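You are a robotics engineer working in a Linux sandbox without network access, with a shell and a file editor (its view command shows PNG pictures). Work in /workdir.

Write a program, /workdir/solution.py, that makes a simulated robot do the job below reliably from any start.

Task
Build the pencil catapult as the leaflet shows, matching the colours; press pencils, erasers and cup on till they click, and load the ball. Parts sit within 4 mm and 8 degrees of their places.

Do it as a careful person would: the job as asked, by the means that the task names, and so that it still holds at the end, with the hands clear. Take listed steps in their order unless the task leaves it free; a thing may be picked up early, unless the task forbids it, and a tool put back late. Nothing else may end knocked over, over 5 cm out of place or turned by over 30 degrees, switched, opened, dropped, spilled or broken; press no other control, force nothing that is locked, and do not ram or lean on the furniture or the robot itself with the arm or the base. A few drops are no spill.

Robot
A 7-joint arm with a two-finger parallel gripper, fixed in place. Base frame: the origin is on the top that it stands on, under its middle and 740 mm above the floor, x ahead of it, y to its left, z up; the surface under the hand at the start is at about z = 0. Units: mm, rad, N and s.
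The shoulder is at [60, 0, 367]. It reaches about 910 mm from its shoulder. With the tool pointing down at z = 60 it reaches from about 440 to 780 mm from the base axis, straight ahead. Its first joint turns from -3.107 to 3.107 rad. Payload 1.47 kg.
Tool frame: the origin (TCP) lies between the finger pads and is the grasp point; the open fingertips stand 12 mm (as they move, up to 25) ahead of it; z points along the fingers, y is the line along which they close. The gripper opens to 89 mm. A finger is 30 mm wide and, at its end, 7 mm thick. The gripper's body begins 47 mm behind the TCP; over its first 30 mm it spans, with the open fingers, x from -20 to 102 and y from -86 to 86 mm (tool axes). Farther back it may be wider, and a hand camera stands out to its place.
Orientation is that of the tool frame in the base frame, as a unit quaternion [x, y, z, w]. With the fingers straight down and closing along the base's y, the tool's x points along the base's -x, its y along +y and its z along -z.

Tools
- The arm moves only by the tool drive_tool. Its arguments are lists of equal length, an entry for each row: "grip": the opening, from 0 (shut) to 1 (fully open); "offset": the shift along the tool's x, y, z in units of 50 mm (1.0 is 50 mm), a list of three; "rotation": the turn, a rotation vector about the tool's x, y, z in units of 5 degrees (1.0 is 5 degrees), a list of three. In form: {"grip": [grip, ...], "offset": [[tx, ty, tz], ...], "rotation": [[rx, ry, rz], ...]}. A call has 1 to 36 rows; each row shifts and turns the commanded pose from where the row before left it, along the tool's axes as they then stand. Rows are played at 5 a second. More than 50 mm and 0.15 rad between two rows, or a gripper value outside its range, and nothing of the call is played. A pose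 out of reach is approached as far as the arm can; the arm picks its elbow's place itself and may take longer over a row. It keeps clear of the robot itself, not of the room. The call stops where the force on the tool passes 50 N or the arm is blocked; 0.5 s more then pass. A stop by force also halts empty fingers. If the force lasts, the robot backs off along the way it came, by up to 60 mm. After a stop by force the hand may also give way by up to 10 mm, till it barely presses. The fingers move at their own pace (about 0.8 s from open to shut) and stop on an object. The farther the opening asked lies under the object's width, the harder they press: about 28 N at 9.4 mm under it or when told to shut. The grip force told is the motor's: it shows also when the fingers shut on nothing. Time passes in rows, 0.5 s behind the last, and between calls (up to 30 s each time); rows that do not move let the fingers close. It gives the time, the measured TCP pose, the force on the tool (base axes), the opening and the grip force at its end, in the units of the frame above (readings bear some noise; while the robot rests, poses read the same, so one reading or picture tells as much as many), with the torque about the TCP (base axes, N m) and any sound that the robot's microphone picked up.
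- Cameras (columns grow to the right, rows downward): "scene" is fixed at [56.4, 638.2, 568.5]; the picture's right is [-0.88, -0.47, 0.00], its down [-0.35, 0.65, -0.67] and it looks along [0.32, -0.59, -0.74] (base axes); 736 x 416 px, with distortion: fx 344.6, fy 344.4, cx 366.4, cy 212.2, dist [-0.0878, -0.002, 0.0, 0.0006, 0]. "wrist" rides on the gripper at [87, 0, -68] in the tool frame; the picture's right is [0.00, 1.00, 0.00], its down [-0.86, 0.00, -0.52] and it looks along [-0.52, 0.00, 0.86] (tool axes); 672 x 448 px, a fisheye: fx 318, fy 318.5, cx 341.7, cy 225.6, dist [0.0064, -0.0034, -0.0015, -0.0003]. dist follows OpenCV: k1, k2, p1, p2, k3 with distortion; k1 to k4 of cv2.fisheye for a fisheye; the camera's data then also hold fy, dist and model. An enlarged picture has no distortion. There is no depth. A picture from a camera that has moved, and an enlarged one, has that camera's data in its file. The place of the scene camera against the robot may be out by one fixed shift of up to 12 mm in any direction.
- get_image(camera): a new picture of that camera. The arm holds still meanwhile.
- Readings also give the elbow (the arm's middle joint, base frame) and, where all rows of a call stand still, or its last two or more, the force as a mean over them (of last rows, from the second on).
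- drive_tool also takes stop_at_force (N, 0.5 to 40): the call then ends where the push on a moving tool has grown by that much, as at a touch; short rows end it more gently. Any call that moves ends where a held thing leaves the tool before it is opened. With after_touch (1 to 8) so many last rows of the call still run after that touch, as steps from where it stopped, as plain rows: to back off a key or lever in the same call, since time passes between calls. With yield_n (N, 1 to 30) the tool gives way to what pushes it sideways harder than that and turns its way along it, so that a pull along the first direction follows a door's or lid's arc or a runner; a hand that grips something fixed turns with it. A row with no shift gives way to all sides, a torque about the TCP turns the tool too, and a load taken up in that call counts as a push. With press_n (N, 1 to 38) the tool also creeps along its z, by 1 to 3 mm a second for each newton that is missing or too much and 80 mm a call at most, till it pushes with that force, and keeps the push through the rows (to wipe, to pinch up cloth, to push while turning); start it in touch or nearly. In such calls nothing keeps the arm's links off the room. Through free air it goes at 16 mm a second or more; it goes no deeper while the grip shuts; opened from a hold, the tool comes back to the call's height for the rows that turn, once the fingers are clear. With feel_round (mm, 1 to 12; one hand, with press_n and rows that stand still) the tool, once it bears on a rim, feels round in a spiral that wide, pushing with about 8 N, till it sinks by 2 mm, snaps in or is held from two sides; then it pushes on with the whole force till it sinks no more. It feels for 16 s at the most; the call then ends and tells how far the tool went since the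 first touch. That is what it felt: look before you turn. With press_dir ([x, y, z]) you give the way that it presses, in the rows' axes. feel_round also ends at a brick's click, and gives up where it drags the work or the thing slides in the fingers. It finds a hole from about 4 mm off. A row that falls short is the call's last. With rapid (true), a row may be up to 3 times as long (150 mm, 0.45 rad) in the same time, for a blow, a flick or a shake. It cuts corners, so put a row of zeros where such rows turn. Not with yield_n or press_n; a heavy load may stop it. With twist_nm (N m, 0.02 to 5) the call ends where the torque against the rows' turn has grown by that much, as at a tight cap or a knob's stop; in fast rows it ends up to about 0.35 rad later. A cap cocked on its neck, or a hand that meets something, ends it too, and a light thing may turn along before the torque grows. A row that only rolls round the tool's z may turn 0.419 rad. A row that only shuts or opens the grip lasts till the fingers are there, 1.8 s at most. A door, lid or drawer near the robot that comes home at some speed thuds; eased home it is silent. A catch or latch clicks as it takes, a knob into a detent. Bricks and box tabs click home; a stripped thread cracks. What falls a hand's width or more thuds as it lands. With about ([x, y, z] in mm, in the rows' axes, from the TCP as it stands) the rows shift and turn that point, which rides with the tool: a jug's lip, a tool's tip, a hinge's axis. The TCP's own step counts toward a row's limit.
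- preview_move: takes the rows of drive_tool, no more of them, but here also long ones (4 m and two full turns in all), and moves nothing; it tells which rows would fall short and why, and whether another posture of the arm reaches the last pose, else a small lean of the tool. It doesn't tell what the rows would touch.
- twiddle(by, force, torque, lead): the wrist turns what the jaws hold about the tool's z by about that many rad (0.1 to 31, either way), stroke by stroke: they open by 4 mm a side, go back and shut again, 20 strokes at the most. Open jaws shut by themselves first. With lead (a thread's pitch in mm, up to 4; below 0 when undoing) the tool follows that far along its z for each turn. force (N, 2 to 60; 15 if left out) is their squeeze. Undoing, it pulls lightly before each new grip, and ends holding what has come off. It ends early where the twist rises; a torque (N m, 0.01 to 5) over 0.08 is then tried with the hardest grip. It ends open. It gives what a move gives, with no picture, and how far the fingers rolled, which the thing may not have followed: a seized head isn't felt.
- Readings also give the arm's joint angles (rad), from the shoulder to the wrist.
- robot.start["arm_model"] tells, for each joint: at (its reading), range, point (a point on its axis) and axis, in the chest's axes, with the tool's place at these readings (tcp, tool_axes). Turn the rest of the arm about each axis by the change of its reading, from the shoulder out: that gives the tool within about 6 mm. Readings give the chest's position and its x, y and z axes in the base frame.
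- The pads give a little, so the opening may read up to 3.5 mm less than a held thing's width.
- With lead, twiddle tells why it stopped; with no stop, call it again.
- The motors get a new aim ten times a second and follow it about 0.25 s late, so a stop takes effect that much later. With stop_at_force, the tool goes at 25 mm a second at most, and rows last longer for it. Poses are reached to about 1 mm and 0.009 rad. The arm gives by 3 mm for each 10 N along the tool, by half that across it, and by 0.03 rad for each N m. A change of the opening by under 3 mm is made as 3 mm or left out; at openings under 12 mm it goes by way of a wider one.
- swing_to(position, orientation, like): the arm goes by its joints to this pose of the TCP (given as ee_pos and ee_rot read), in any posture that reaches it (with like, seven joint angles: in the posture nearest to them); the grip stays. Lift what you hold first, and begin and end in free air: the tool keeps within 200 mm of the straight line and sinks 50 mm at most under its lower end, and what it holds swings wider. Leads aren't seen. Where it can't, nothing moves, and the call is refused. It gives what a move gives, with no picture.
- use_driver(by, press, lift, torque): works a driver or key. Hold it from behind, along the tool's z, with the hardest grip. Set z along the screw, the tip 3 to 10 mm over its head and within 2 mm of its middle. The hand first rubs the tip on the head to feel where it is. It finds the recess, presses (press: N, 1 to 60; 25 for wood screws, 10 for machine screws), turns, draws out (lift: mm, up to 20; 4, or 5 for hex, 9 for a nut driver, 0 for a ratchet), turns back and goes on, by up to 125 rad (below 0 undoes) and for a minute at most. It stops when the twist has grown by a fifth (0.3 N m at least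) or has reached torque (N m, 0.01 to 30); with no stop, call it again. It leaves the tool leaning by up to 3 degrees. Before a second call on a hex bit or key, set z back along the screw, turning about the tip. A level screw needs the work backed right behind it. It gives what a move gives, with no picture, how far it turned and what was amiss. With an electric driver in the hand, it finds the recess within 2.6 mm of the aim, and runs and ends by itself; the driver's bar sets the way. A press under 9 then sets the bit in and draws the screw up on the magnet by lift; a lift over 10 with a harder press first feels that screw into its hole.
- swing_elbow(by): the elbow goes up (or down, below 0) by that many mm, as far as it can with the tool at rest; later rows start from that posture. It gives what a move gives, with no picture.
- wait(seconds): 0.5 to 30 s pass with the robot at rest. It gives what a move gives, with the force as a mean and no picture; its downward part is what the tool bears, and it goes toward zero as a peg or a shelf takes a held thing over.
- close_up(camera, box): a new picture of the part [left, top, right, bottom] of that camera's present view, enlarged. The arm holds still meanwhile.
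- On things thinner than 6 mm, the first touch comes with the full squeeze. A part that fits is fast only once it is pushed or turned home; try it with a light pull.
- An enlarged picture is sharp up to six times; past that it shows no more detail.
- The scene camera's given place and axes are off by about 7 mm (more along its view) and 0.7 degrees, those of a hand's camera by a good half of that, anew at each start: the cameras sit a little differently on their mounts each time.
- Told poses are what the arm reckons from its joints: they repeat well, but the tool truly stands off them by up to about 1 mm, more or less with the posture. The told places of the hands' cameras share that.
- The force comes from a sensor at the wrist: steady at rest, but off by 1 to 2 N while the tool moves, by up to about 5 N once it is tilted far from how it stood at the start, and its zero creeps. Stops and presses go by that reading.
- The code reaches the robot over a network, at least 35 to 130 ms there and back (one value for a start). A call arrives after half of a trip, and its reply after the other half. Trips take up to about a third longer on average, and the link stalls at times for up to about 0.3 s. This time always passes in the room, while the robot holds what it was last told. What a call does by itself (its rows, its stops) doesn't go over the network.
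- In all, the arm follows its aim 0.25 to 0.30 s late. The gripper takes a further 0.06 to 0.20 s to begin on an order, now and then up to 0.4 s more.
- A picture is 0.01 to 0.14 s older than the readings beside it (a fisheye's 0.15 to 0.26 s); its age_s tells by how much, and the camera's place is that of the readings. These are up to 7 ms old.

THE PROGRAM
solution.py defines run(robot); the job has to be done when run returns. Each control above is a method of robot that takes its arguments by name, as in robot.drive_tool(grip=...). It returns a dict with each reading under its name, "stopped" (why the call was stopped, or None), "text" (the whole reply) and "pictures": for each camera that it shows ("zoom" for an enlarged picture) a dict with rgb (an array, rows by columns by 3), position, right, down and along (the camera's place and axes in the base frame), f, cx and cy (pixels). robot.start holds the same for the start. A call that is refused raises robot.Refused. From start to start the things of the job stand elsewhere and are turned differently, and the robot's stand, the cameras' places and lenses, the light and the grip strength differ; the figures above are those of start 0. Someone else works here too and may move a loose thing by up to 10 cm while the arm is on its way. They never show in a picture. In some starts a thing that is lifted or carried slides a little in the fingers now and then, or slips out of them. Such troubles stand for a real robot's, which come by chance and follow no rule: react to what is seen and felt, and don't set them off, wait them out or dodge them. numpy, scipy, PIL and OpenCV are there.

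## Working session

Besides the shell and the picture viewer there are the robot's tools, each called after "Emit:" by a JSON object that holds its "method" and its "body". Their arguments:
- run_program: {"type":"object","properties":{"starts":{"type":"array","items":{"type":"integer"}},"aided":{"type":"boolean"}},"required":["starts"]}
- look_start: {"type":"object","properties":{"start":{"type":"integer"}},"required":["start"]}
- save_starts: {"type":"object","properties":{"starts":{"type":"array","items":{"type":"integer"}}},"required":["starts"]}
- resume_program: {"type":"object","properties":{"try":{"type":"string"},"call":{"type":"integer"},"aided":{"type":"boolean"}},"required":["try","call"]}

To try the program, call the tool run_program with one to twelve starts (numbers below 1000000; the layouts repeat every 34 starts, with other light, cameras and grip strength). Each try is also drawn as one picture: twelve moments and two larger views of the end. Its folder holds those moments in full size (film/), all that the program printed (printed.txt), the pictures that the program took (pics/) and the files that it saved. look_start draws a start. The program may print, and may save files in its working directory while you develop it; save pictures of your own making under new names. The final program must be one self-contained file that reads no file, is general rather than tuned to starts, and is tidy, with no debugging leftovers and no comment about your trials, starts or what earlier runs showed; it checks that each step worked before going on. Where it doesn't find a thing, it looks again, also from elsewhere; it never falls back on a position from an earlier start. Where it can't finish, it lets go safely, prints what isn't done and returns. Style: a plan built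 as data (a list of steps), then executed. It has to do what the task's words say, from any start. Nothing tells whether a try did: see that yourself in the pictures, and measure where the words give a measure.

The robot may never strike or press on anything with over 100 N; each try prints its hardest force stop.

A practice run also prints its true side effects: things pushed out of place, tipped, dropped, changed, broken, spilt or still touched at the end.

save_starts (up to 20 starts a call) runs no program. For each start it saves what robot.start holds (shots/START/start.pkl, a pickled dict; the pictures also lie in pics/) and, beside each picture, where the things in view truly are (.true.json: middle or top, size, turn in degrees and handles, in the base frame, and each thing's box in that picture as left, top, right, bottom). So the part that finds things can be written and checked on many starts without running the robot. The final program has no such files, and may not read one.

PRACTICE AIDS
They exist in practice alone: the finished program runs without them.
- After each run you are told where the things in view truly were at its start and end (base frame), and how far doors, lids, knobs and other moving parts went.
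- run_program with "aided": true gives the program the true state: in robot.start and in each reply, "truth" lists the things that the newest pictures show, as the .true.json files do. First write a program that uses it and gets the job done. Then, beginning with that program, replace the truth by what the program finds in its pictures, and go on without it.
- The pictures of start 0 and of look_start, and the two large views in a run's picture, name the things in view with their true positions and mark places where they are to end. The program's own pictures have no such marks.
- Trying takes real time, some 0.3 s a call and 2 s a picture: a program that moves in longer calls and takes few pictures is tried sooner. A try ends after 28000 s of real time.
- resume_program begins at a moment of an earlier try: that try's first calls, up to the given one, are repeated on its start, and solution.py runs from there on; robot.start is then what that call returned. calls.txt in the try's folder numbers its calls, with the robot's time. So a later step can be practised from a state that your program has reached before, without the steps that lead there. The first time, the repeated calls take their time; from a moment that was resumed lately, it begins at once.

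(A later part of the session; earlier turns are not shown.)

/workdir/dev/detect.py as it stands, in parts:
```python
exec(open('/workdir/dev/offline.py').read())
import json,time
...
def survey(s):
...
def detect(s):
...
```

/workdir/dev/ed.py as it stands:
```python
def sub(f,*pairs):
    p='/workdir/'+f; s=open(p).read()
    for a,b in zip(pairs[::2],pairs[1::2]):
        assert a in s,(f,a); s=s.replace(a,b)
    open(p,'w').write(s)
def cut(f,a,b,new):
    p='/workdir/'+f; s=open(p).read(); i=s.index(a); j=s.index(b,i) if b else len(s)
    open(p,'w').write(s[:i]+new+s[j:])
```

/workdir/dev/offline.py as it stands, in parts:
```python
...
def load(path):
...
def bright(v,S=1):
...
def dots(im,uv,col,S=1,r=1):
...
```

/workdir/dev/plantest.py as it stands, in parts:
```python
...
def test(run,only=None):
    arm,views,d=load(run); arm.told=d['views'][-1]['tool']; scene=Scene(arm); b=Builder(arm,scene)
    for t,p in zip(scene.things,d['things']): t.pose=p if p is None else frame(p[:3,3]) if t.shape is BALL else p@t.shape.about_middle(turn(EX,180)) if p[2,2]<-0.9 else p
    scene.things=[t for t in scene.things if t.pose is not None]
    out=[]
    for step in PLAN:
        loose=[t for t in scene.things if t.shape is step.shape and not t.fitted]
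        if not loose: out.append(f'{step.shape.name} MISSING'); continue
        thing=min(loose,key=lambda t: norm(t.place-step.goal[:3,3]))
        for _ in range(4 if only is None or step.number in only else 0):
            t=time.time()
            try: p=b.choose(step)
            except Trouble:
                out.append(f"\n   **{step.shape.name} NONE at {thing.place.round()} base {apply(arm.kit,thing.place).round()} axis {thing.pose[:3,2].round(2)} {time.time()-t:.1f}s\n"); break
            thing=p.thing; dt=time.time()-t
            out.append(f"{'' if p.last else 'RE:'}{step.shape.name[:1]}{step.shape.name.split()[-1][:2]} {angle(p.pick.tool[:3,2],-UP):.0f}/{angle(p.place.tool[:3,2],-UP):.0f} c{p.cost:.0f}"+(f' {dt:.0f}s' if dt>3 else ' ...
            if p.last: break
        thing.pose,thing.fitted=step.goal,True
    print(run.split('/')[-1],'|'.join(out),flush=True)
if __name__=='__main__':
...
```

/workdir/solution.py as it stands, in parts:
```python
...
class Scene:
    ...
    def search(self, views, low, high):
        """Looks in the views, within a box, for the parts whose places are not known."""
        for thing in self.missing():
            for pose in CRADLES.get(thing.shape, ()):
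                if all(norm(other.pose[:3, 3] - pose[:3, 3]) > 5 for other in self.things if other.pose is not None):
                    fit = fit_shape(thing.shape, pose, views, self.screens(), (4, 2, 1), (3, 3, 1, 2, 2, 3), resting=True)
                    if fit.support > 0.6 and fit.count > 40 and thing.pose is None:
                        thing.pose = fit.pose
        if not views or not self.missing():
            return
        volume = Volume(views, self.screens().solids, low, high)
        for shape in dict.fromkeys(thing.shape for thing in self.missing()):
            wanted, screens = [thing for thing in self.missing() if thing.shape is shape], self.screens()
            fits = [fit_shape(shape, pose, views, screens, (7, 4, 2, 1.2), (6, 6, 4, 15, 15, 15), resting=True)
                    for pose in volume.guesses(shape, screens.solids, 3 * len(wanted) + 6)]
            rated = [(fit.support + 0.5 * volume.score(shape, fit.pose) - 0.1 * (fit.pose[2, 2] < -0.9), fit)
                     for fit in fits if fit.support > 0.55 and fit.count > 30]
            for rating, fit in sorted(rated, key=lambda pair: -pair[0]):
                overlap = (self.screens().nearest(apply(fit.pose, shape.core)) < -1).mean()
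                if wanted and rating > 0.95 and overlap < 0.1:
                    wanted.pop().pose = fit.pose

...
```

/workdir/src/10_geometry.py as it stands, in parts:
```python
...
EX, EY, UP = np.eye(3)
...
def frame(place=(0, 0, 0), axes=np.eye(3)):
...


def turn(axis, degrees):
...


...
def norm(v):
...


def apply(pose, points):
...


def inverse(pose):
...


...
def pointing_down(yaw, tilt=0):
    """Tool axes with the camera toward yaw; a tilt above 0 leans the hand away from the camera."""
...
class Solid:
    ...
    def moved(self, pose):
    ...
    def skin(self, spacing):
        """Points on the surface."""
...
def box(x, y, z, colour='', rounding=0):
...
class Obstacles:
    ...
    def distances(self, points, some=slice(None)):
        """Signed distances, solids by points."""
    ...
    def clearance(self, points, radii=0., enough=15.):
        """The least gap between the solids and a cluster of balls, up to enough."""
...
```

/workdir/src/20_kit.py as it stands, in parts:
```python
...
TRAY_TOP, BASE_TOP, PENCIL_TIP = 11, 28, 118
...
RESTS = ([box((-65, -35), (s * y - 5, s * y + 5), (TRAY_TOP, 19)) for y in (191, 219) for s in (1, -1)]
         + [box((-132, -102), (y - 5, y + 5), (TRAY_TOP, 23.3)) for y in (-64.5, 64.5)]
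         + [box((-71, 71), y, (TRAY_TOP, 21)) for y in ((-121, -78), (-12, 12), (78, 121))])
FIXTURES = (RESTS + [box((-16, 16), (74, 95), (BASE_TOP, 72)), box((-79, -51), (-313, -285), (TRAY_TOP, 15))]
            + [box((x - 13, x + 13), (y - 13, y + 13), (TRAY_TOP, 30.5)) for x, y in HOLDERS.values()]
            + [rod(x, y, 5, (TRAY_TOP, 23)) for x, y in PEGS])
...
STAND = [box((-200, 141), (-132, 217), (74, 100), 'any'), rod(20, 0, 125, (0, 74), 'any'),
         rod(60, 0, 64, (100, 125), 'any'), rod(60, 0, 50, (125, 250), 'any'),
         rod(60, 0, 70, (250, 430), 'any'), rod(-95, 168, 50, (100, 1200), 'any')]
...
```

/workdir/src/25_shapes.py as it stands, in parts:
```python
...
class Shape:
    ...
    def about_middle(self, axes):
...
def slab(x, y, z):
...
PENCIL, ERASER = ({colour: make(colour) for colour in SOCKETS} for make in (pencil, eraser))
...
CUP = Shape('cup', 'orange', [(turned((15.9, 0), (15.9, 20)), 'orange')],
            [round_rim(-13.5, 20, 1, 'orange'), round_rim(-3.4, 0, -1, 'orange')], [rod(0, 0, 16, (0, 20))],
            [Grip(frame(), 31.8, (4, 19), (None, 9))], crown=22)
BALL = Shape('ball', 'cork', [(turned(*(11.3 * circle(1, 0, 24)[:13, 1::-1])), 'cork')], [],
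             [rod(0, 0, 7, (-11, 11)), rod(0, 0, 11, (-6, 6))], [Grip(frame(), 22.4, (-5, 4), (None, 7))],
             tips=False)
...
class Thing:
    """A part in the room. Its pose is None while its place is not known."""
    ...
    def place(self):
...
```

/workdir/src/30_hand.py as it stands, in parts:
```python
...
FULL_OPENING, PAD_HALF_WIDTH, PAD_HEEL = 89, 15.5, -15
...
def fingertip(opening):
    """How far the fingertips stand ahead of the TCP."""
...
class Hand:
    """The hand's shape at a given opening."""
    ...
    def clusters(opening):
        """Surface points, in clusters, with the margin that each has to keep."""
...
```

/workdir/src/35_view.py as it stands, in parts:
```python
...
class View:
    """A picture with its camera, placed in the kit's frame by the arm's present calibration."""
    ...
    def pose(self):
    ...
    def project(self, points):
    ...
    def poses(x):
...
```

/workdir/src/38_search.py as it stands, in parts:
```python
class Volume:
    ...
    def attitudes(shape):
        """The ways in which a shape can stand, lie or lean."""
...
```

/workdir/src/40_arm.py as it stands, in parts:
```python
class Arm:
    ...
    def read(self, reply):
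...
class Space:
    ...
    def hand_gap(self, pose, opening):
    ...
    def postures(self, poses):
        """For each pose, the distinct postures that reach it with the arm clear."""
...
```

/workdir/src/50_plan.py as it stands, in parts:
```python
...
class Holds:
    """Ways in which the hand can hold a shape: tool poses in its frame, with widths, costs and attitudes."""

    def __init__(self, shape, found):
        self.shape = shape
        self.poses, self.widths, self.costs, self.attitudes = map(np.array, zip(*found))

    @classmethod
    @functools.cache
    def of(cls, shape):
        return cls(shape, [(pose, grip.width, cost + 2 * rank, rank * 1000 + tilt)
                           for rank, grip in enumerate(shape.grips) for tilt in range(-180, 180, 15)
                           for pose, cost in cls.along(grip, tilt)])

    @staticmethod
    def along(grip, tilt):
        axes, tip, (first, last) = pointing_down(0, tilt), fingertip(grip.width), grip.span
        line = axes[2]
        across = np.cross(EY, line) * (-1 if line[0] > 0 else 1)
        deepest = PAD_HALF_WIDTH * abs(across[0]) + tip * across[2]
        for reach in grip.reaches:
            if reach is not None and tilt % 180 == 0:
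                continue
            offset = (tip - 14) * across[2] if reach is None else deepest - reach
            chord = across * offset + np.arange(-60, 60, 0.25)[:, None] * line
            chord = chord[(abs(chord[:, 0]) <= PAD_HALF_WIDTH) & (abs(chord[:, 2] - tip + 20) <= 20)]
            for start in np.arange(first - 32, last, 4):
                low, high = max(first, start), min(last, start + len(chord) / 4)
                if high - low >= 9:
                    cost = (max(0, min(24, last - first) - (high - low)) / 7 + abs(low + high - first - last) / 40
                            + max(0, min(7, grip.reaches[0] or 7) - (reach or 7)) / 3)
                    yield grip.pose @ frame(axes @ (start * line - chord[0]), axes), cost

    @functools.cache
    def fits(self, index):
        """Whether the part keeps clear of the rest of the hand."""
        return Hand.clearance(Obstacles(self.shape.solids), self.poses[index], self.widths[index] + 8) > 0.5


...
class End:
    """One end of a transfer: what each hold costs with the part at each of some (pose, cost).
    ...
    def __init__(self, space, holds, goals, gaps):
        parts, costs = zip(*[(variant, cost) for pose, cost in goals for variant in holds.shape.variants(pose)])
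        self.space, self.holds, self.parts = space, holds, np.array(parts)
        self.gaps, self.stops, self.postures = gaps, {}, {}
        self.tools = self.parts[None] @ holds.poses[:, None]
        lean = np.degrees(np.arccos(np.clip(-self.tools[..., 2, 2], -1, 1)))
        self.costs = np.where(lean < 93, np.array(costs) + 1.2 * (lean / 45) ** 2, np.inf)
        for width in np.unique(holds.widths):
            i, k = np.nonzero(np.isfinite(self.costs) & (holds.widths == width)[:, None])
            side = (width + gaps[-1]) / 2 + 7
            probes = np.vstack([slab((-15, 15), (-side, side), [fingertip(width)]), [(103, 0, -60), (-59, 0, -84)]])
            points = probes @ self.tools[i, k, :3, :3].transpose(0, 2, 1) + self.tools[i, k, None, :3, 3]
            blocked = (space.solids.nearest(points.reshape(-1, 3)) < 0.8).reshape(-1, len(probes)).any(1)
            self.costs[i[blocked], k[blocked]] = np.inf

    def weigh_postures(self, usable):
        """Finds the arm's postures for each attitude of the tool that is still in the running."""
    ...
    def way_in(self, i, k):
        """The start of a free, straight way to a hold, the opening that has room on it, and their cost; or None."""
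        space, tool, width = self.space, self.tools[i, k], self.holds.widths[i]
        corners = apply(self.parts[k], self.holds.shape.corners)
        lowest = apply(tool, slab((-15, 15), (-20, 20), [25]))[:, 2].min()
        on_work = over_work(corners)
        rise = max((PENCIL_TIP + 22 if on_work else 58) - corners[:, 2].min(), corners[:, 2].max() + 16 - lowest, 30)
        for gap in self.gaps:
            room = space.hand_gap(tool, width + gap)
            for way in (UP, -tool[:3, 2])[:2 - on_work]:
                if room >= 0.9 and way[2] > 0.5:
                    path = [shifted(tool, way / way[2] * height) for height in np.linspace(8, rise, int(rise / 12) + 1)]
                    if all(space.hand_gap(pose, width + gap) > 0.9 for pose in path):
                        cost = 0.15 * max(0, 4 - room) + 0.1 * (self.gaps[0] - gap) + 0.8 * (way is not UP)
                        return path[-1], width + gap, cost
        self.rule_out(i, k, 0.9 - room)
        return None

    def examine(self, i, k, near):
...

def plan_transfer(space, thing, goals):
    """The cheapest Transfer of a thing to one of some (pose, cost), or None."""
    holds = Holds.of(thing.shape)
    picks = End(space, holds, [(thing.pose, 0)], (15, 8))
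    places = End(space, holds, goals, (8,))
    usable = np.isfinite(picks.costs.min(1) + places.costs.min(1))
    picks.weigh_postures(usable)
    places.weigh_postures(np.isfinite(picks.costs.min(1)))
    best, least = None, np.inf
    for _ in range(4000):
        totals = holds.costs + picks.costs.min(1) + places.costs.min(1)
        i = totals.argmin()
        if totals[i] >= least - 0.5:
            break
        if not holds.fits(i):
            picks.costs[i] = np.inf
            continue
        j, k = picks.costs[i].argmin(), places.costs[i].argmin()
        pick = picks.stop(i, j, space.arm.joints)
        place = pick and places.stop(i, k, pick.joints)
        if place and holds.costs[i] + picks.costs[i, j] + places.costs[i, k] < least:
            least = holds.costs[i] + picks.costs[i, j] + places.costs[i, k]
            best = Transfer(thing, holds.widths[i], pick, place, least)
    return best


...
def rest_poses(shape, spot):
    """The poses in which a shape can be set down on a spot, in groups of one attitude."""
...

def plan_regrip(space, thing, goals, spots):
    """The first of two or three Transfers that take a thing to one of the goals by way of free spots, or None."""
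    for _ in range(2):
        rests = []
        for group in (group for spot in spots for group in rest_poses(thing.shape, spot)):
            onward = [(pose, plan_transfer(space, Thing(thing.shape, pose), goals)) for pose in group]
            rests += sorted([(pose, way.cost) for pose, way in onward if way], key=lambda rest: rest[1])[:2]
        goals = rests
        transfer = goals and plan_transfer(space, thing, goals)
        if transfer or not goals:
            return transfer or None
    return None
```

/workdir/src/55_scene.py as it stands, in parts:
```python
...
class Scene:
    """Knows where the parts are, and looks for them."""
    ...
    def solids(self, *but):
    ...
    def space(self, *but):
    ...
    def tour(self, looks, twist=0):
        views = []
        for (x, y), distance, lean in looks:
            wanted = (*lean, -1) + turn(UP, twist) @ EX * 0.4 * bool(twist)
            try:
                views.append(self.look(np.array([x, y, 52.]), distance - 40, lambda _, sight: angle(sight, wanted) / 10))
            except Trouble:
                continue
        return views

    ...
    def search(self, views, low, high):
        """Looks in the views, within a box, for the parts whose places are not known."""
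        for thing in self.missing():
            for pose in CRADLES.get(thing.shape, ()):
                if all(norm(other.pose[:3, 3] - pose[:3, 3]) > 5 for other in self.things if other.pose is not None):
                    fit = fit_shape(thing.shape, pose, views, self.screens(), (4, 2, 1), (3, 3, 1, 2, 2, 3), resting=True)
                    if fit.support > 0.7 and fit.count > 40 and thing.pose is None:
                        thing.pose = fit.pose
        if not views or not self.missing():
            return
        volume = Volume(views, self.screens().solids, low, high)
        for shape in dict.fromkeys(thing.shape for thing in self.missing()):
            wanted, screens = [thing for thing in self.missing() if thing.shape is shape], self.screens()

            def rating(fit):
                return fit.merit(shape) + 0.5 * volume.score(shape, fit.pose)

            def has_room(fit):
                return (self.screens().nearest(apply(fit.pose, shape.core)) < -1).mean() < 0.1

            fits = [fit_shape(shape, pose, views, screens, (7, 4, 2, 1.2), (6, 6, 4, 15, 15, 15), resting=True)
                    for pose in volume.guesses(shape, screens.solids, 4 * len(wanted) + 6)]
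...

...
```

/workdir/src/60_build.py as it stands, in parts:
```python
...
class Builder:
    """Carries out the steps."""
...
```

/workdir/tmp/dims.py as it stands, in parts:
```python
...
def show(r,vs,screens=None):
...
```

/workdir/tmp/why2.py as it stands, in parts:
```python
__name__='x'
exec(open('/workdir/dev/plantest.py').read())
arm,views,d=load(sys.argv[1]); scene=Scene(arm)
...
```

View /workdir/tmp/m.png

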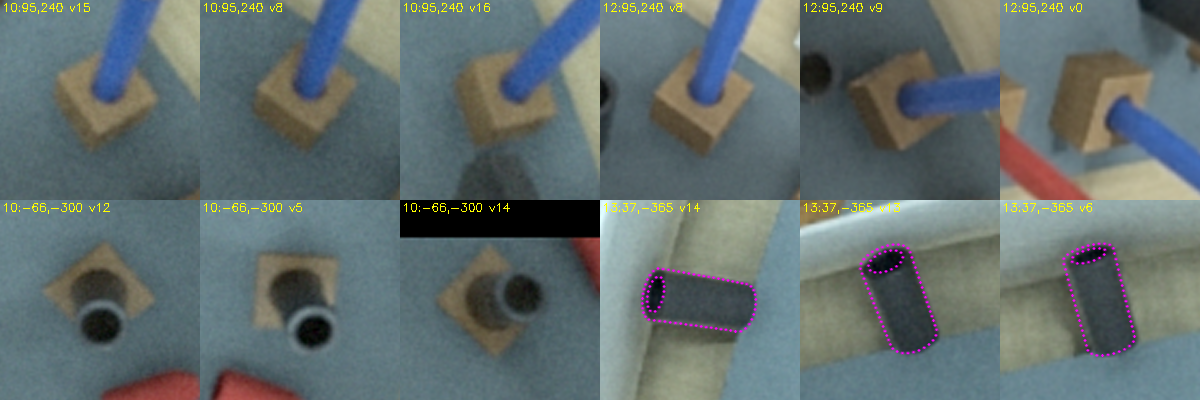

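```bash
cd /workdir; cat > tmp/e.py <<'E'
exec(open('dev/ed.py').read())
sub('src/55_scene.py',"fit.support > 0.7 and fit.count > 40 and","fit.support > 0.6 and fit.count > 40 and")
sub('src/20_kit.py',"FIXTURES = (RESTS + [box((-16, 16), (74, 95), (BASE_TOP, 72)), box((-79, -51), (-313, -285), (TRAY_TOP, 15))]\n",
"""NEST = [box((-14, 14), (9.5, 14), (0, 4)).moved(frame((-65, -299, TRAY_TOP), turn(UP, yaw))) for yaw in range(0, 360, 90)]
FIXTURES = (RESTS + NEST + [box((-16, 16), (74, 95), (BASE_TOP, 72))]
""")
sub('src/50_plan.py','''                    if all(space.hand_gap(pose, width + gap) > 0.9 for pose in path):
''','''                    core = apply(self.parts[k], self.holds.shape.core) - tool[:3, 3]
                    if all(space.hand_gap(pose, width + gap) > 0.9
                           and (way is UP or space.solids.clearance(core + pose[:3, 3]) > 1) for pose in path):
''')
sub('dev/plantest.py',"""    arm,views,d=load(run); arm.told=d['views'][-1]['tool']; scene=Scene(arm); b=Builder(arm,scene)
    for t,p in zip(scene.things,d['things']): t.pose=p if p is None else frame(p[:3,3]) if t.shape is BALL else p@t.shape.about_middle(turn(EX,180)) if p[2,2]<-0.9 else p
""","""    arm,views,d=survey(int(run)); scene=Scene(arm); b=Builder(arm,scene); scene.find=scene.inspect=lambda t: None; arm.joints=np.array([1,0.3,0,2.2,0,0.8,0.])
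    for t,p in zip(scene.things,pickle.load(open(f'/workdir/tmp/det{run}.pkl','rb'))['things']): t.pose=p if p is None or p[2,2]>-0.8 or t.shape is not CUP else p@t.shape.about_middle(turn(EX,180))
""","exec(open('/workdir/dev/offline.py').read())","_n=__name__; __name__='x'; exec(open('/workdir/dev/detect.py').read()); __name__=_n",
"thing=min(loose,key=lambda t: norm(t.place-step.goal[:3,3]))","thing=min(loose,key=lambda t: norm(t.place-step.goal[:3,3])); keep=[(t,t.pose) for t in loose]",
"            except Trouble:\n","            except Trouble:\n                for tt,pp in keep: tt.pose=pp\n",
"""out.append(f"{'' if p.last else 'RE:'}{step.shape.name[:1]}""","""out.append('' if p.last and p.cost<9 and dt<5 and _==0 else f"{'' if p.last else 'RE:'}{thing.place[:2].round()}{step.shape.name[:1]}""","'|'.join(out)","'|'.join(o for o in out if o)")
E
python3 tmp/e.py; export OMP_NUM_THREADS=1; (python3 dev/detect.py 10 3 > tmp/a.txt 2>&1 &  python3 dev/detect.py 12 > tmp/b.txt 2>&1; wait); cat tmp/a.txt tmp/b.txt | cut -c1-300;  (timeout 500 python3 dev/plantest.py 0 1 2 3 4 5 6 > tmp/a.txt 2>&1 &  timeout 500 python3 dev/plantest.py 7 8 9 10 11 12 13 > tmp/b.txt 2>&1; wait); cat tmp/a.txt tmp/b.txt | cut -c1-600
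```

```text
10 29s T16 miss1 [] miss2 [] ['LOW tube[ 118. -283.   29.]0.70'] ODD []
3 24s T16 miss1 [] miss2 [] ['ball@[ -27. -372.   11.] e=2.6', 'green eraser@[-182.  172.   13.] e=7.4'] ODD ['green eraser[-175.  171.   16.]z0.49', 'tube[  83. -365.   20.]z0.61']
12 22s T16 miss1 [] miss2 [] ['tube@[ 149. -223.    8.] e=2.7'] ODD []
0 RE:[-128.  157.]ger 15/0 c9 14s|[-260.  130.]ger 45/45 c5|RE:[-137. -213.]rer 30/0 c8 12s|[-260.  130.]rer 15/75 c5
1 [ -73. -275.]rer 15/75 c11
2 
3 RE:[-138. -217.]rer 45/0 c13 11s|[-125.  385.]rer 15/75 c5|
   **ball NONE at [ -25. -371.   11.] base [ 310. -175.   11.] axis [0. 0. 1.] 4.0s

4 [ -8. 314.]ttu 14/15 c2 6s|[ -99. -133.]ber 15/75 c9|[-137.  202.]ger 60/30 c9|[ -91. -219.]rer 15/75 c11
5 [-67. 314.]ttu 14/15 c2 5s|RE:[ -57. -135.]ber 15/0 c10 11s|[-260.  355.]ber 15/75 c5|[ -89. -250.]rer 15/75 c10
6 RE:[-107. -224.]rer 15/15 c9 12s|[-260.  235.]rer 15/75 c5
7 RE:[-182.  190.]ger 30/0 c9 11s|[-260.  355.]ger 60/30 c5
8 RE:[-109. -296.]rer 30/0 c10 11s|[-260.  250.]rer 15/75 c5
9 RE:[-117. -301.]rer 30/30 c10 12s|[-260.  235.]rer 15/75 c5
10 RE:[-186.  202.]ger 0/0 c7 11s|[-260.  295.]ger 60/30 c5|[-110. -290.]rer 15/75 c10
11 
12 
   **red eraser NONE at [-128. -271.   19.] base [155. 123.  19.] axis [-0.55 -0.83  0.  ] 29.5s

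13 [-45. 332.]ttu 13/15 c2 5s|RE:[-108. -240.]rer 30/0 c9 11s|[-200.  385.]rer 15/75 c5
```

```bash
cd /workdir
cat > tmp/d.py <<'E'
__name__='x'; exec(open('/workdir/dev/detect.py').read())
def setup(s):
    arm,views,d=survey(s); scene=Scene(arm); arm.joints=np.array([1,0.3,0,2.2,0,0.8,0.])
    for t,p in zip(scene.things,pickle.load(open(f'/workdir/tmp/det{s}.pkl','rb'))['things']): t.pose=p
    return arm,views,scene
if len(sys.argv)>1:
  arm,views,scene=setup(12); th=[t for t in scene.things if t.shape is ERASER['red']][0]; sp=scene.space(th); holds=Holds.of(th.shape)
  e=End(sp,holds,[(th.pose,0)],(15,8)); print(e.costs.shape,np.isfinite(e.costs).sum()); e.weigh_postures(np.ones(len(e.costs),bool)); print(np.isfinite(e.costs).sum())
  res={}
  for i,k in zip(*np.nonzero(np.isfinite(e.costs))):
    g=sp.hand_gap(e.tools[i,k],holds.widths[i]+8)
    if g>0.5:
        key=(holds.attitudes[i],k); w=e.way_in(i,k); res.setdefault(key,[]).append((round(g,1),w is not None, bool(w and e.examine(i,k,arm.joints))))
  for key,v in res.items(): print(key,e.tools[np.flatnonzero(holds.attitudes==key[0])[0],key[1],:3,2],len(v),max(v),[q.round(1) for q in e.postures[key]][:1])
  v=View(pickle.load(open('/workdir/shots/12/start.pkl','rb'))['pictures']['scene'],arm,on_hand=False); im=bright(v,2)
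  for s in STAND[:1]: dots(im,v.project(apply(inverse(arm.kit),s.skin(20))),(0,0,255),2)
  for x in (-260,-300,-340): dots(im,v.project(slab([x],range(-100,600,20),[0])),(0,255,0),2)
  cv2.imwrite('/workdir/tmp/m.png',im)
E
python3 tmp/d.py 1
```

```text
(752, 24) 486
402Traceback (most recent call last):
  File "/workdir/tmp/d.py", line 15, in <module>
    v=View(pickle.load(open('/workdir/shots/12/start.pkl','rb'))['pictures']['scene'],arm,on_hand=False); im=bright(v,2)
                                                                                                             ~~~~~~^^^^^
  File "<string>", line 15, in bright
AttributeError: 'View' object has no attribute 'raw'
```

View /workdir/tmp/m.png

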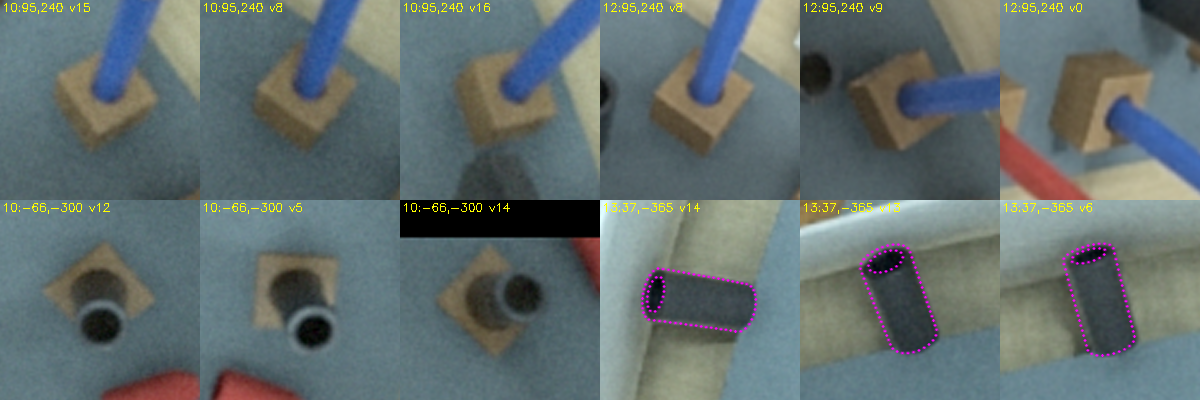

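```bash
cd /workdir; cat > tmp/d2.py <<'E'
import sys; sys.argv=sys.argv[:1]; exec(open('/workdir/tmp/d.py').read())
arm,views,scene=setup(12); th=[t for t in scene.things if t.shape is ERASER['red']][0]
for t in scene.things:
    if t is not th and (t.shape is not BALL and t.shape is not CUP): t.pose=None
sp=scene.space(th); holds=Holds.of(th.shape)
e=End(sp,holds,[(th.pose,0)],(15,8)); e.weigh_postures(np.ones(len(e.costs),bool))
res={}
for i,k in zip(*np.nonzero(np.isfinite(e.costs))):
    gs=[]
    for c,(pts,m) in enumerate(Hand.clusters(round(holds.widths[i]+8))):
        D=sp.solids.distances(apply(e.tools[i,k],pts)).min(1)-m; gs.append((round(D.min(),1),c,sp.solids.solids[D.argmin()].pose[:3,3].round().tolist()))
    res.setdefault((holds.attitudes[i],k),[]).append(min(gs))
for key,v in res.items(): print(int(key[0]),int(key[1]),e.tools[np.flatnonzero(holds.attitudes==key[0])[0],key[1],:3,2],len(v),*max(v))
pic=pickle.load(open('/workdir/shots/12/start.pkl','rb'))['pictures']['scene']; v=View(pic,arm,on_hand=False); v.raw=pic; im=bright(v,1.7)
for s in STAND[:1]: dots(im,v.project(apply(inverse(arm.kit),s.skin(20))),(0,0,255),1.7)
for x in (-260,-300,-340): dots(im,v.project(slab([x],range(-100,600,20),[0])),(0,255,0),1.7)
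cv2.imwrite('/workdir/tmp/m.png',im)
E
python3 tmp/d2.py
```

```text
-165 0 [-0.54 -0.8  -0.26] 16 -23.8 3 [-270.0, 15.0, -20.0]
-135 0 [-0.39 -0.59 -0.71] 5 -12.5 1 [-312.0, -352.0, 87.0]
-120 0 [-0.28 -0.42 -0.87] 11 -14.8 2 [-312.0, -352.0, 87.0]
15 12 [ 0.54  0.8  -0.26] 12 -39.7 2 [-262.0, -395.0, 37.0]
105 12 [-0.14 -0.22 -0.97] 11 -14.9 1 [-312.0, -352.0, 87.0]
120 12 [-0.28 -0.42 -0.87] 11 -14.8 2 [-312.0, -352.0, 87.0]
135 12 [-0.39 -0.59 -0.71] 11 -11.2 1 [-312.0, -352.0, 87.0]
150 12 [-0.48 -0.72 -0.5 ] 11 -1.9 0 [-130.0, -240.0, 17.0]
835 0 [ 0.8  -0.54 -0.26] 10 -23.9 3 [-270.0, 15.0, -20.0]
835 20 [ 0.21 -0.14 -0.97] 2 -15.3 2 [-312.0, -352.0, 87.0]
835 21 [ 0.42 -0.28 -0.87] 2 -15.9 2 [-312.0, -352.0, 87.0]
835 22 [ 0.59 -0.39 -0.71] 2 -15.8 2 [-312.0, -352.0, 87.0]
850 1 [ 0.8  -0.54 -0.26] 5 -23.6 3 [-270.0, 15.0, -20.0]
850 21 [ 0.21 -0.14 -0.97] 2 -15.3 2 [-312.0, -352.0, 87.0]
850 22 [ 0.42 -0.28 -0.87] 3 -15.8 2 [-312.0, -352.0, 87.0]
850 23 [ 0.59 -0.39 -0.71] 3 -15.3 2 [-312.0, -352.0, 87.0]
865 0 [ 0.59 -0.39 -0.71] 5 -15.3 2 [-312.0, -352.0, 87.0]
865 23 [ 0.42 -0.28 -0.87] 4 -16.0 2 [-312.0, -352.0, 87.0]
865 2 [ 0.8  -0.54 -0.26] 4 -23.2 3 [-270.0, 15.0, -20.0]
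865 22 [ 0.21 -0.14 -0.97] 2 -15.5 3 [-312.0, -352.0, 87.0]
880 0 [ 0.42 -0.28 -0.87] 5 -15.9 2 [-312.0, -352.0, 87.0]
880 23 [ 0.21 -0.14 -0.97] 4 -15.4 3 [-312.0, -352.0, 87.0]
880 1 [ 0.59 -0.39 -0.71] 4 -15.6 2 [-312.0, -352.0, 87.0]
880 3 [ 0.8  -0.54 -0.26] 4 -23.6 3 [-270.0, 15.0, -20.0]
895 20 [-0.59  0.39 -0.71] 1 -0.2 1 [-312.0, -352.0, 87.0]
895 21 [-0.42  0.28 -0.87] 1 -10.4 1 [-312.0, -352.0, 87.0]
895 0 [ 0.21 -0.14 -0.97] 8 -16.0 2 [-312.0, -352.0, 87.0]
895 1 [ 0.42 -0.28 -0.87] 4 -15.9 3 [-312.0, -352.0, 87.0]
895 2 [ 0.59 -0.39 -0.71] 3 -15.4 2 [-312.0, -352.0, 87.0]
895 4 [ 0.8  -0.54 -0.26] 3 -23.5 3 [-270.0, 15.0, -20.0]
910 3 [ 0.59 -0.39 -0.71] 2 -15.4 2 [-312.0, -352.0, 87.0]
910 5 [ 0.8  -0.54 -0.26] 2 -23.6 3 [-270.0, 15.0, -20.0]
910 20 [-0.72  0.48 -0.5 ] 1 -6.6 2 [66.0, -482.0, 45.0]
910 21 [-0.59  0.39 -0.71] 1 -2.3 1 [-312.0, -352.0, 87.0]
910 22 [-0.42  0.28 -0.87] 1 -12.5 1 [-312.0, -352.0, 87.0]
910 23 [-0.22  0.14 -0.97] 2 -15.1 2 [-312.0, -352.0, 87.0]
910 1 [ 0.21 -0.14 -0.97] 2 -15.3 2 [-312.0, -352.0, 87.0]
910 2 [ 0.42 -0.28 -0.87] 1 -16.5 3 [-312.0, -352.0, 87.0]
925 21 [-0.72  0.48 -0.5 ] 2 -7.3 2 [66.0, -482.0, 45.0]
925 22 [-0.59  0.39 -0.71] 2 -1.8 1 [-312.0, -352.0, 87.0]
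925 2 [ 0.21 -0.14 -0.97] 3 -16.1 3 [-312.0, -352.0, 87.0]
925 3 [ 0.42 -0.28 -0.87] 2 -16.0 2 [-312.0, -352.0, 87.0]
925 4 [ 0.59 -0.39 -0.71] 1 -15.8 3 [-312.0, -352.0, 87.0]
925 6 [ 0.8  -0.54 -0.26] 1 -23.9 3 [-270.0, 15.0, -20.0]
925 23 [-0.42  0.28 -0.87] 2 -11.2 1 [-312.0, -352.0, 87.0]
940 0 [-0.42  0.28 -0.87] 5 -8.6 1 [-312.0, -352.0, 87.0]
940 22 [-0.72  0.48 -0.5 ] 3 -6.8 2 [66.0, -482.0, 45.0]
940 23 [-0.59  0.39 -0.71] 3 -1.2 1 [-312.0, -352.0, 87.0]
955 0 [-0.59  0.39 -0.71] 5 -1.3 1 [-312.0, -352.0, 87.0]
955 23 [-0.72  0.48 -0.5 ] 4 -5.9 2 [66.0, -482.0, 45.0]
955 1 [-0.42  0.28 -0.87] 4 -11.5 1 [-312.0, -352.0, 87.0]
970 0 [-0.72  0.48 -0.5 ] 4 -5.6 2 [66.0, -482.0, 45.0]
970 1 [-0.59  0.39 -0.71] 4 -1.9 1 [-312.0, -352.0, 87.0]
970 2 [-0.42  0.28 -0.87] 3 -12.4 1 [-312.0, -352.0, 87.0]
985 1 [-0.72  0.48 -0.5 ] 3 -6.6 2 [66.0, -482.0, 45.0]
985 2 [-0.59  0.39 -0.71] 3 -2.1 1 [-312.0, -352.0, 87.0]
985 3 [-0.42  0.28 -0.87] 2 -12.6 1 [-312.0, -352.0, 87.0]
1015 12 [ 0.8  -0.54 -0.26] 10 -23.9 3 [-270.0, 15.0, -20.0]
1015 8 [ 0.21 -0.14 -0.97] 1 -16.2 3 [-312.0, -352.0, 87.0]
1015 9 [ 0.42 -0.28 -0.87] 2 -16.5 3 [-312.0, -352.0, 87.0]
1015 10 [ 0.59 -0.39 -0.71] 3 -15.4 2 [-312.0, -352.0, 87.0]
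1030 13 [ 0.8  -0.54 -0.26] 5 -23.2 3 [-270.0, 15.0, -20.0]
1030 9 [ 0.21 -0.14 -0.97] 2 -16.0 3 [-312.0, -352.0, 87.0]
1030 11 [ 0.59 -0.39 -0.71] 4 -15.6 2 [-312.0, -352.0, 87.0]
1030 10 [ 0.42 -0.28 -0.87] 3 -15.9 3 [-312.0, -352.0, 87.0]
1045 12 [ 0.59 -0.39 -0.71] 5 -15.3 2 [-312.0, -352.0, 87.0]
1045 14 [ 0.8  -0.54 -0.26] 4 -23.2 3 [-270.0, 15.0, -20.0]
1045 10 [ 0.21 -0.14 -0.97] 2 -15.5 2 [-312.0, -352.0, 87.0]
1045 11 [ 0.42 -0.28 -0.87] 4 -15.9 2 [-312.0, -352.0, 87.0]
1060 11 [ 0.21 -0.14 -0.97] 4 -15.5 2 [-312.0, -352.0, 87.0]
1060 12 [ 0.42 -0.28 -0.87] 5 -15.9 2 [-312.0, -352.0, 87.0]
1060 13 [ 0.59 -0.39 -0.71] 3 -15.3 2 [-312.0, -352.0, 87.0]
1060 15 [ 0.8  -0.54 -0.26] 3 -23.5 3 [-270.0, 15.0, -20.0]
1060 9 [-0.22  0.14 -0.97] 1 -13.6 1 [-312.0, -352.0, 87.0]
1075 12 [ 0.21 -0.14 -0.97] 9 -16.0 2 [-312.0, -352.0, 87.0]
1075 14 [ 0.59 -0.39 -0.71] 2 -15.8 2 [-312.0, -352.0, 87.0]
1075 16 [ 0.8  -0.54 -0.26] 2 -23.2 3 [-270.0, 15.0, -20.0]
1075 9 [-0.42  0.28 -0.87] 2 -9.0 1 [-312.0, -352.0, 87.0]
1075 7 [-0.72  0.48 -0.5 ] 1 -9.5 2 [66.0, -482.0, 45.0]
1075 8 [-0.59  0.39 -0.71] 1 -0.9 1 [-312.0, -352.0, 87.0]
1075 13 [ 0.42 -0.28 -0.87] 2 -15.9 2 [-312.0, -352.0, 87.0]
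1090 17 [ 0.8  -0.54 -0.26] 2 -23.5 3 [-270.0, 15.0, -20.0]
1090 8 [-0.72  0.48 -0.5 ] 2 -6.3 2 [66.0, -482.0, 45.0]
1090 9 [-0.59  0.39 -0.71] 2 -3.1 1 [-312.0, -352.0, 87.0]
1090 13 [ 0.21 -0.14 -0.97] 2 -15.3 3 [-312.0, -352.0, 87.0]
1090 14 [ 0.42 -0.28 -0.87] 1 -16.0 3 [-312.0, -352.0, 87.0]
1090 15 [ 0.59 -0.39 -0.71] 1 -15.7 2 [-312.0, -352.0, 87.0]
1090 11 [-0.22  0.14 -0.97] 2 -15.3 2 [-312.0, -352.0, 87.0]
1090 10 [-0.42  0.28 -0.87] 1 -13.0 1 [-312.0, -352.0, 87.0]
1105 12 [-0.22  0.14 -0.97] 7 -12.8 1 [-312.0, -352.0, 87.0]
1105 15 [ 0.42 -0.28 -0.87] 1 -16.8 3 [-312.0, -352.0, 87.0]
1105 16 [ 0.59 -0.39 -0.71] 1 -15.3 2 [-312.0, -352.0, 87.0]
1105 14 [ 0.21 -0.14 -0.97] 2 -15.5 2 [-312.0, -352.0, 87.0]
1105 9 [-0.72  0.48 -0.5 ] 3 -6.0 2 [66.0, -482.0, 45.0]
1105 10 [-0.59  0.39 -0.71] 3 -1.5 1 [-312.0, -352.0, 87.0]
1105 11 [-0.42  0.28 -0.87] 4 -9.4 1 [-312.0, -352.0, 87.0]
1120 12 [-0.42  0.28 -0.87] 5 -10.2 1 [-312.0, -352.0, 87.0]
1120 10 [-0.72  0.48 -0.5 ] 4 -5.8 2 [66.0, -482.0, 45.0]
1120 11 [-0.59  0.39 -0.71] 4 -1.2 1 [-312.0, -352.0, 87.0]
1120 13 [-0.22  0.14 -0.97] 4 -14.6 1 [-312.0, -352.0, 87.0]
1135 12 [-0.59  0.39 -0.71] 5 -1.1 1 [-312.0, -352.0, 87.0]
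1135 13 [-0.42  0.28 -0.87] 4 -11.3 1 [-312.0, -352.0, 87.0]
1135 14 [-0.22  0.14 -0.97] 4 -14.6 1 [-312.0, -352.0, 87.0]
1135 11 [-0.72  0.48 -0.5 ] 4 -6.0 2 [66.0, -482.0, 45.0]
1150 12 [-0.72  0.48 -0.5 ] 3 -5.2 2 [66.0, -482.0, 45.0]
1150 13 [-0.59  0.39 -0.71] 3 -1.7 1 [-312.0, -352.0, 87.0]
1150 14 [-0.42  0.28 -0.87] 3 -12.3 1 [-312.0, -352.0, 87.0]
1165 13 [-0.72  0.48 -0.5 ] 2 -6.7 2 [66.0, -482.0, 45.0]
1165 14 [-0.59  0.39 -0.71] 2 -1.2 1 [-312.0, -352.0, 87.0]
1165 15 [-0.42  0.28 -0.87] 2 -11.9 1 [-312.0, -352.0, 87.0]
1165 16 [-0.22  0.14 -0.97] 2 -15.0 1 [-312.0, -352.0, 87.0]
```

View /workdir/tmp/m.png

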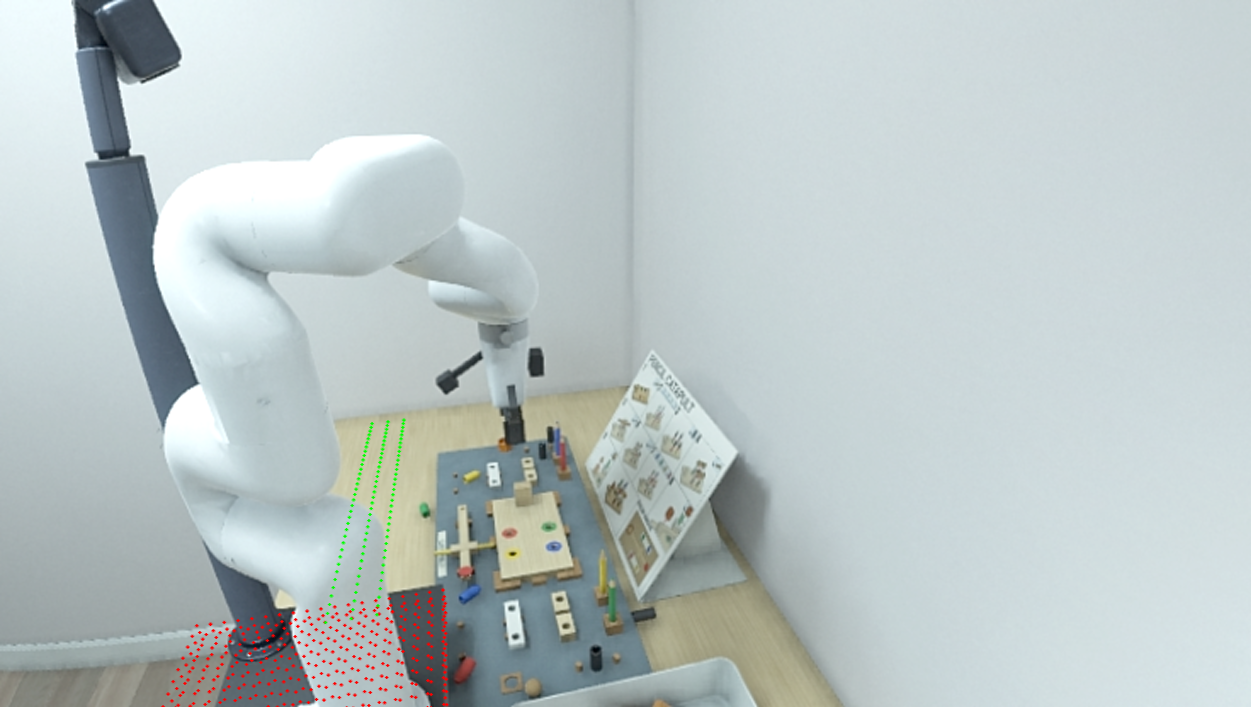

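```bash
cd /workdir; cat > tmp/e.py <<'E'
exec(open('dev/ed.py').read())
# ---- planner: fine holds
cut('src/50_plan.py',"    @classmethod\n    @functools.cache\n    def of(","    @functools.cache\n    def fits",'''    @classmethod
    @functools.cache
    def of(cls, shape, fine):
        return cls(shape, [(pose, grip.width, cost + 2 * rank, rank * 1000 + tilt)
                           for rank, grip in enumerate(shape.grips) for tilt in np.arange(-180, 180, 7.5 if fine else 15)
                           for pose, cost in cls.along(grip, tilt, fine)])

    @staticmethod
    def along(grip, tilt, fine):
        axes, tip, (first, last) = pointing_down(0, tilt), fingertip(grip.width), grip.span
        line = axes[2]
        across = np.cross(EY, line) * (-1 if line[0] > 0 else 1)
        deepest = PAD_HALF_WIDTH * abs(across[0]) + tip * across[2]
        reaches = [reach for reach in grip.reaches if reach is None or tilt % 180]
        if fine:
            reaches = np.arange(min(filter(None, grip.reaches)), 27, 2.)
        for reach in reaches:
            offset = (tip - 14) * across[2] if reach is None else deepest - reach
            chord = across * offset + np.arange(-60, 60, 0.25)[:, None] * line
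            chord = chord[(abs(chord[:, 0]) <= PAD_HALF_WIDTH) & (abs(chord[:, 2] - tip + 20) <= 20)]
            for start in np.arange(first - 32, last, 2 if fine else 4):
                low, high = max(first, start), min(last, start + len(chord) / 4)
                if high - low >= 9:
                    cost = (max(0, min(24, last - first) - (high - low)) / 7 + abs(low + high - first - last) / 40
                            + max(0, min(7, grip.reaches[0] or 7) - (reach or 7)) / 3)
                    yield grip.pose @ frame(axes @ (start * line - chord[0]), axes), cost

''')
sub('src/50_plan.py','''def plan_transfer(space, thing, goals):
    """The cheapest Transfer of a thing to one of some (pose, cost), or None."""
    holds = Holds.of(thing.shape)
''','''def plan_transfer(space, thing, goals, fine=False):
    """The cheapest Transfer of a thing to one of some (pose, cost), or None."""
    holds = Holds.of(thing.shape, fine)
''','''    places = End(space, holds, goals, (8,))
    usable = np.isfinite(picks.costs.min(1) + places.costs.min(1))
''','''    holds = holds.only(np.isfinite(picks.costs.min(1)))
    if holds is None:
        return None
    picks, places = End(space, holds, [(thing.pose, 0)], (15, 8)), End(space, holds, goals, (8,))
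    usable = np.isfinite(picks.costs.min(1) + places.costs.min(1))
''','''    @functools.cache
    def fits(self, index):
''','''    def only(self, some):
        found = list(zip(self.poses[some], self.widths[some], self.costs[some], self.attitudes[some]))
        return Holds(self.shape, found) if found else None

    def fits(self, index):
''','''            probes = np.vstack([slab((-15, 15), (-side, side), [fingertip(width)]), [(103, 0, -60), (-59, 0, -84)]])
''','''            probes = np.vstack([slab((-15, 15), (-side, side), [fingertip(width)]), slab([0], (-58, 58), [-45]),
                                slab((-32, 32), [0], [-77]), [(103, 0, -60), (-59, 0, -84)]])
''','''        if not holds.fits(i):
''','''        if i not in fitting and not holds.fits(i):
''','''        j, k = picks.costs[i].argmin()''','''        fitting.add(i)
        j, k = picks.costs[i].argmin()''',"    best, least = None, np.inf\n    for _ in range(4000)","    best, least, fitting = None, np.inf, set()\n    for _ in range(4000)")
cut('src/50_plan.py',"def plan_regrip(",None,'''def plan_regrip(space, thing, goals, spots):
    """The first of the Transfers that take an awkwardly lying thing to one of the goals, or None.

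    It tries by way of one free spot, then with a finer choice of holds, then by way of two spots.
    """
    @functools.cache
    def stage(stops):
        """The poses that lie so many Transfers before the goals, with their costs."""
        rests = []
        for group in (group for spot in spots for group in rest_poses(thing.shape, spot)) if stops else ():
            onward = [(pose, plan_transfer(space, Thing(thing.shape, pose), stage(stops - 1))) for pose in group]
            rests += sorted([(pose, way.cost) for pose, way in onward if way], key=lambda rest: rest[1])[:2]
        return rests if stops else goals

    for stops, fine in ((1, False), (0, True), (1, True), (2, False), (2, True)):
        transfer = plan_transfer(space, thing, stage(stops), fine)
        if transfer:
            transfer.last = not stops
            return transfer
    return None


''')
sub('src/50_plan.py',"    if holds is None:\n","    if holds is None or not goals:\n")
sub('dev/plantest.py',"        for _ in range(4 if only is None or step.number in only else 0):","        for _ in range(4 if not os.environ.get('ONLY') or str(step.number) in os.environ['ONLY'] else 0):")
E
python3 tmp/e.py; export OMP_NUM_THREADS=1; (ONLY=9 timeout 500 python3 dev/plantest.py 3 > tmp/a.txt 2>&1 &  ONLY=7 timeout 500 python3 dev/plantest.py 12 > tmp/b.txt 2>&1; wait); cat tmp/a.txt tmp/b.txt | cut -c1-600
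```

```text
3 
12 RE:[-128. -271.]rer 53/8 c12 15s|[-260.  250.]rer 15/75 c5
```

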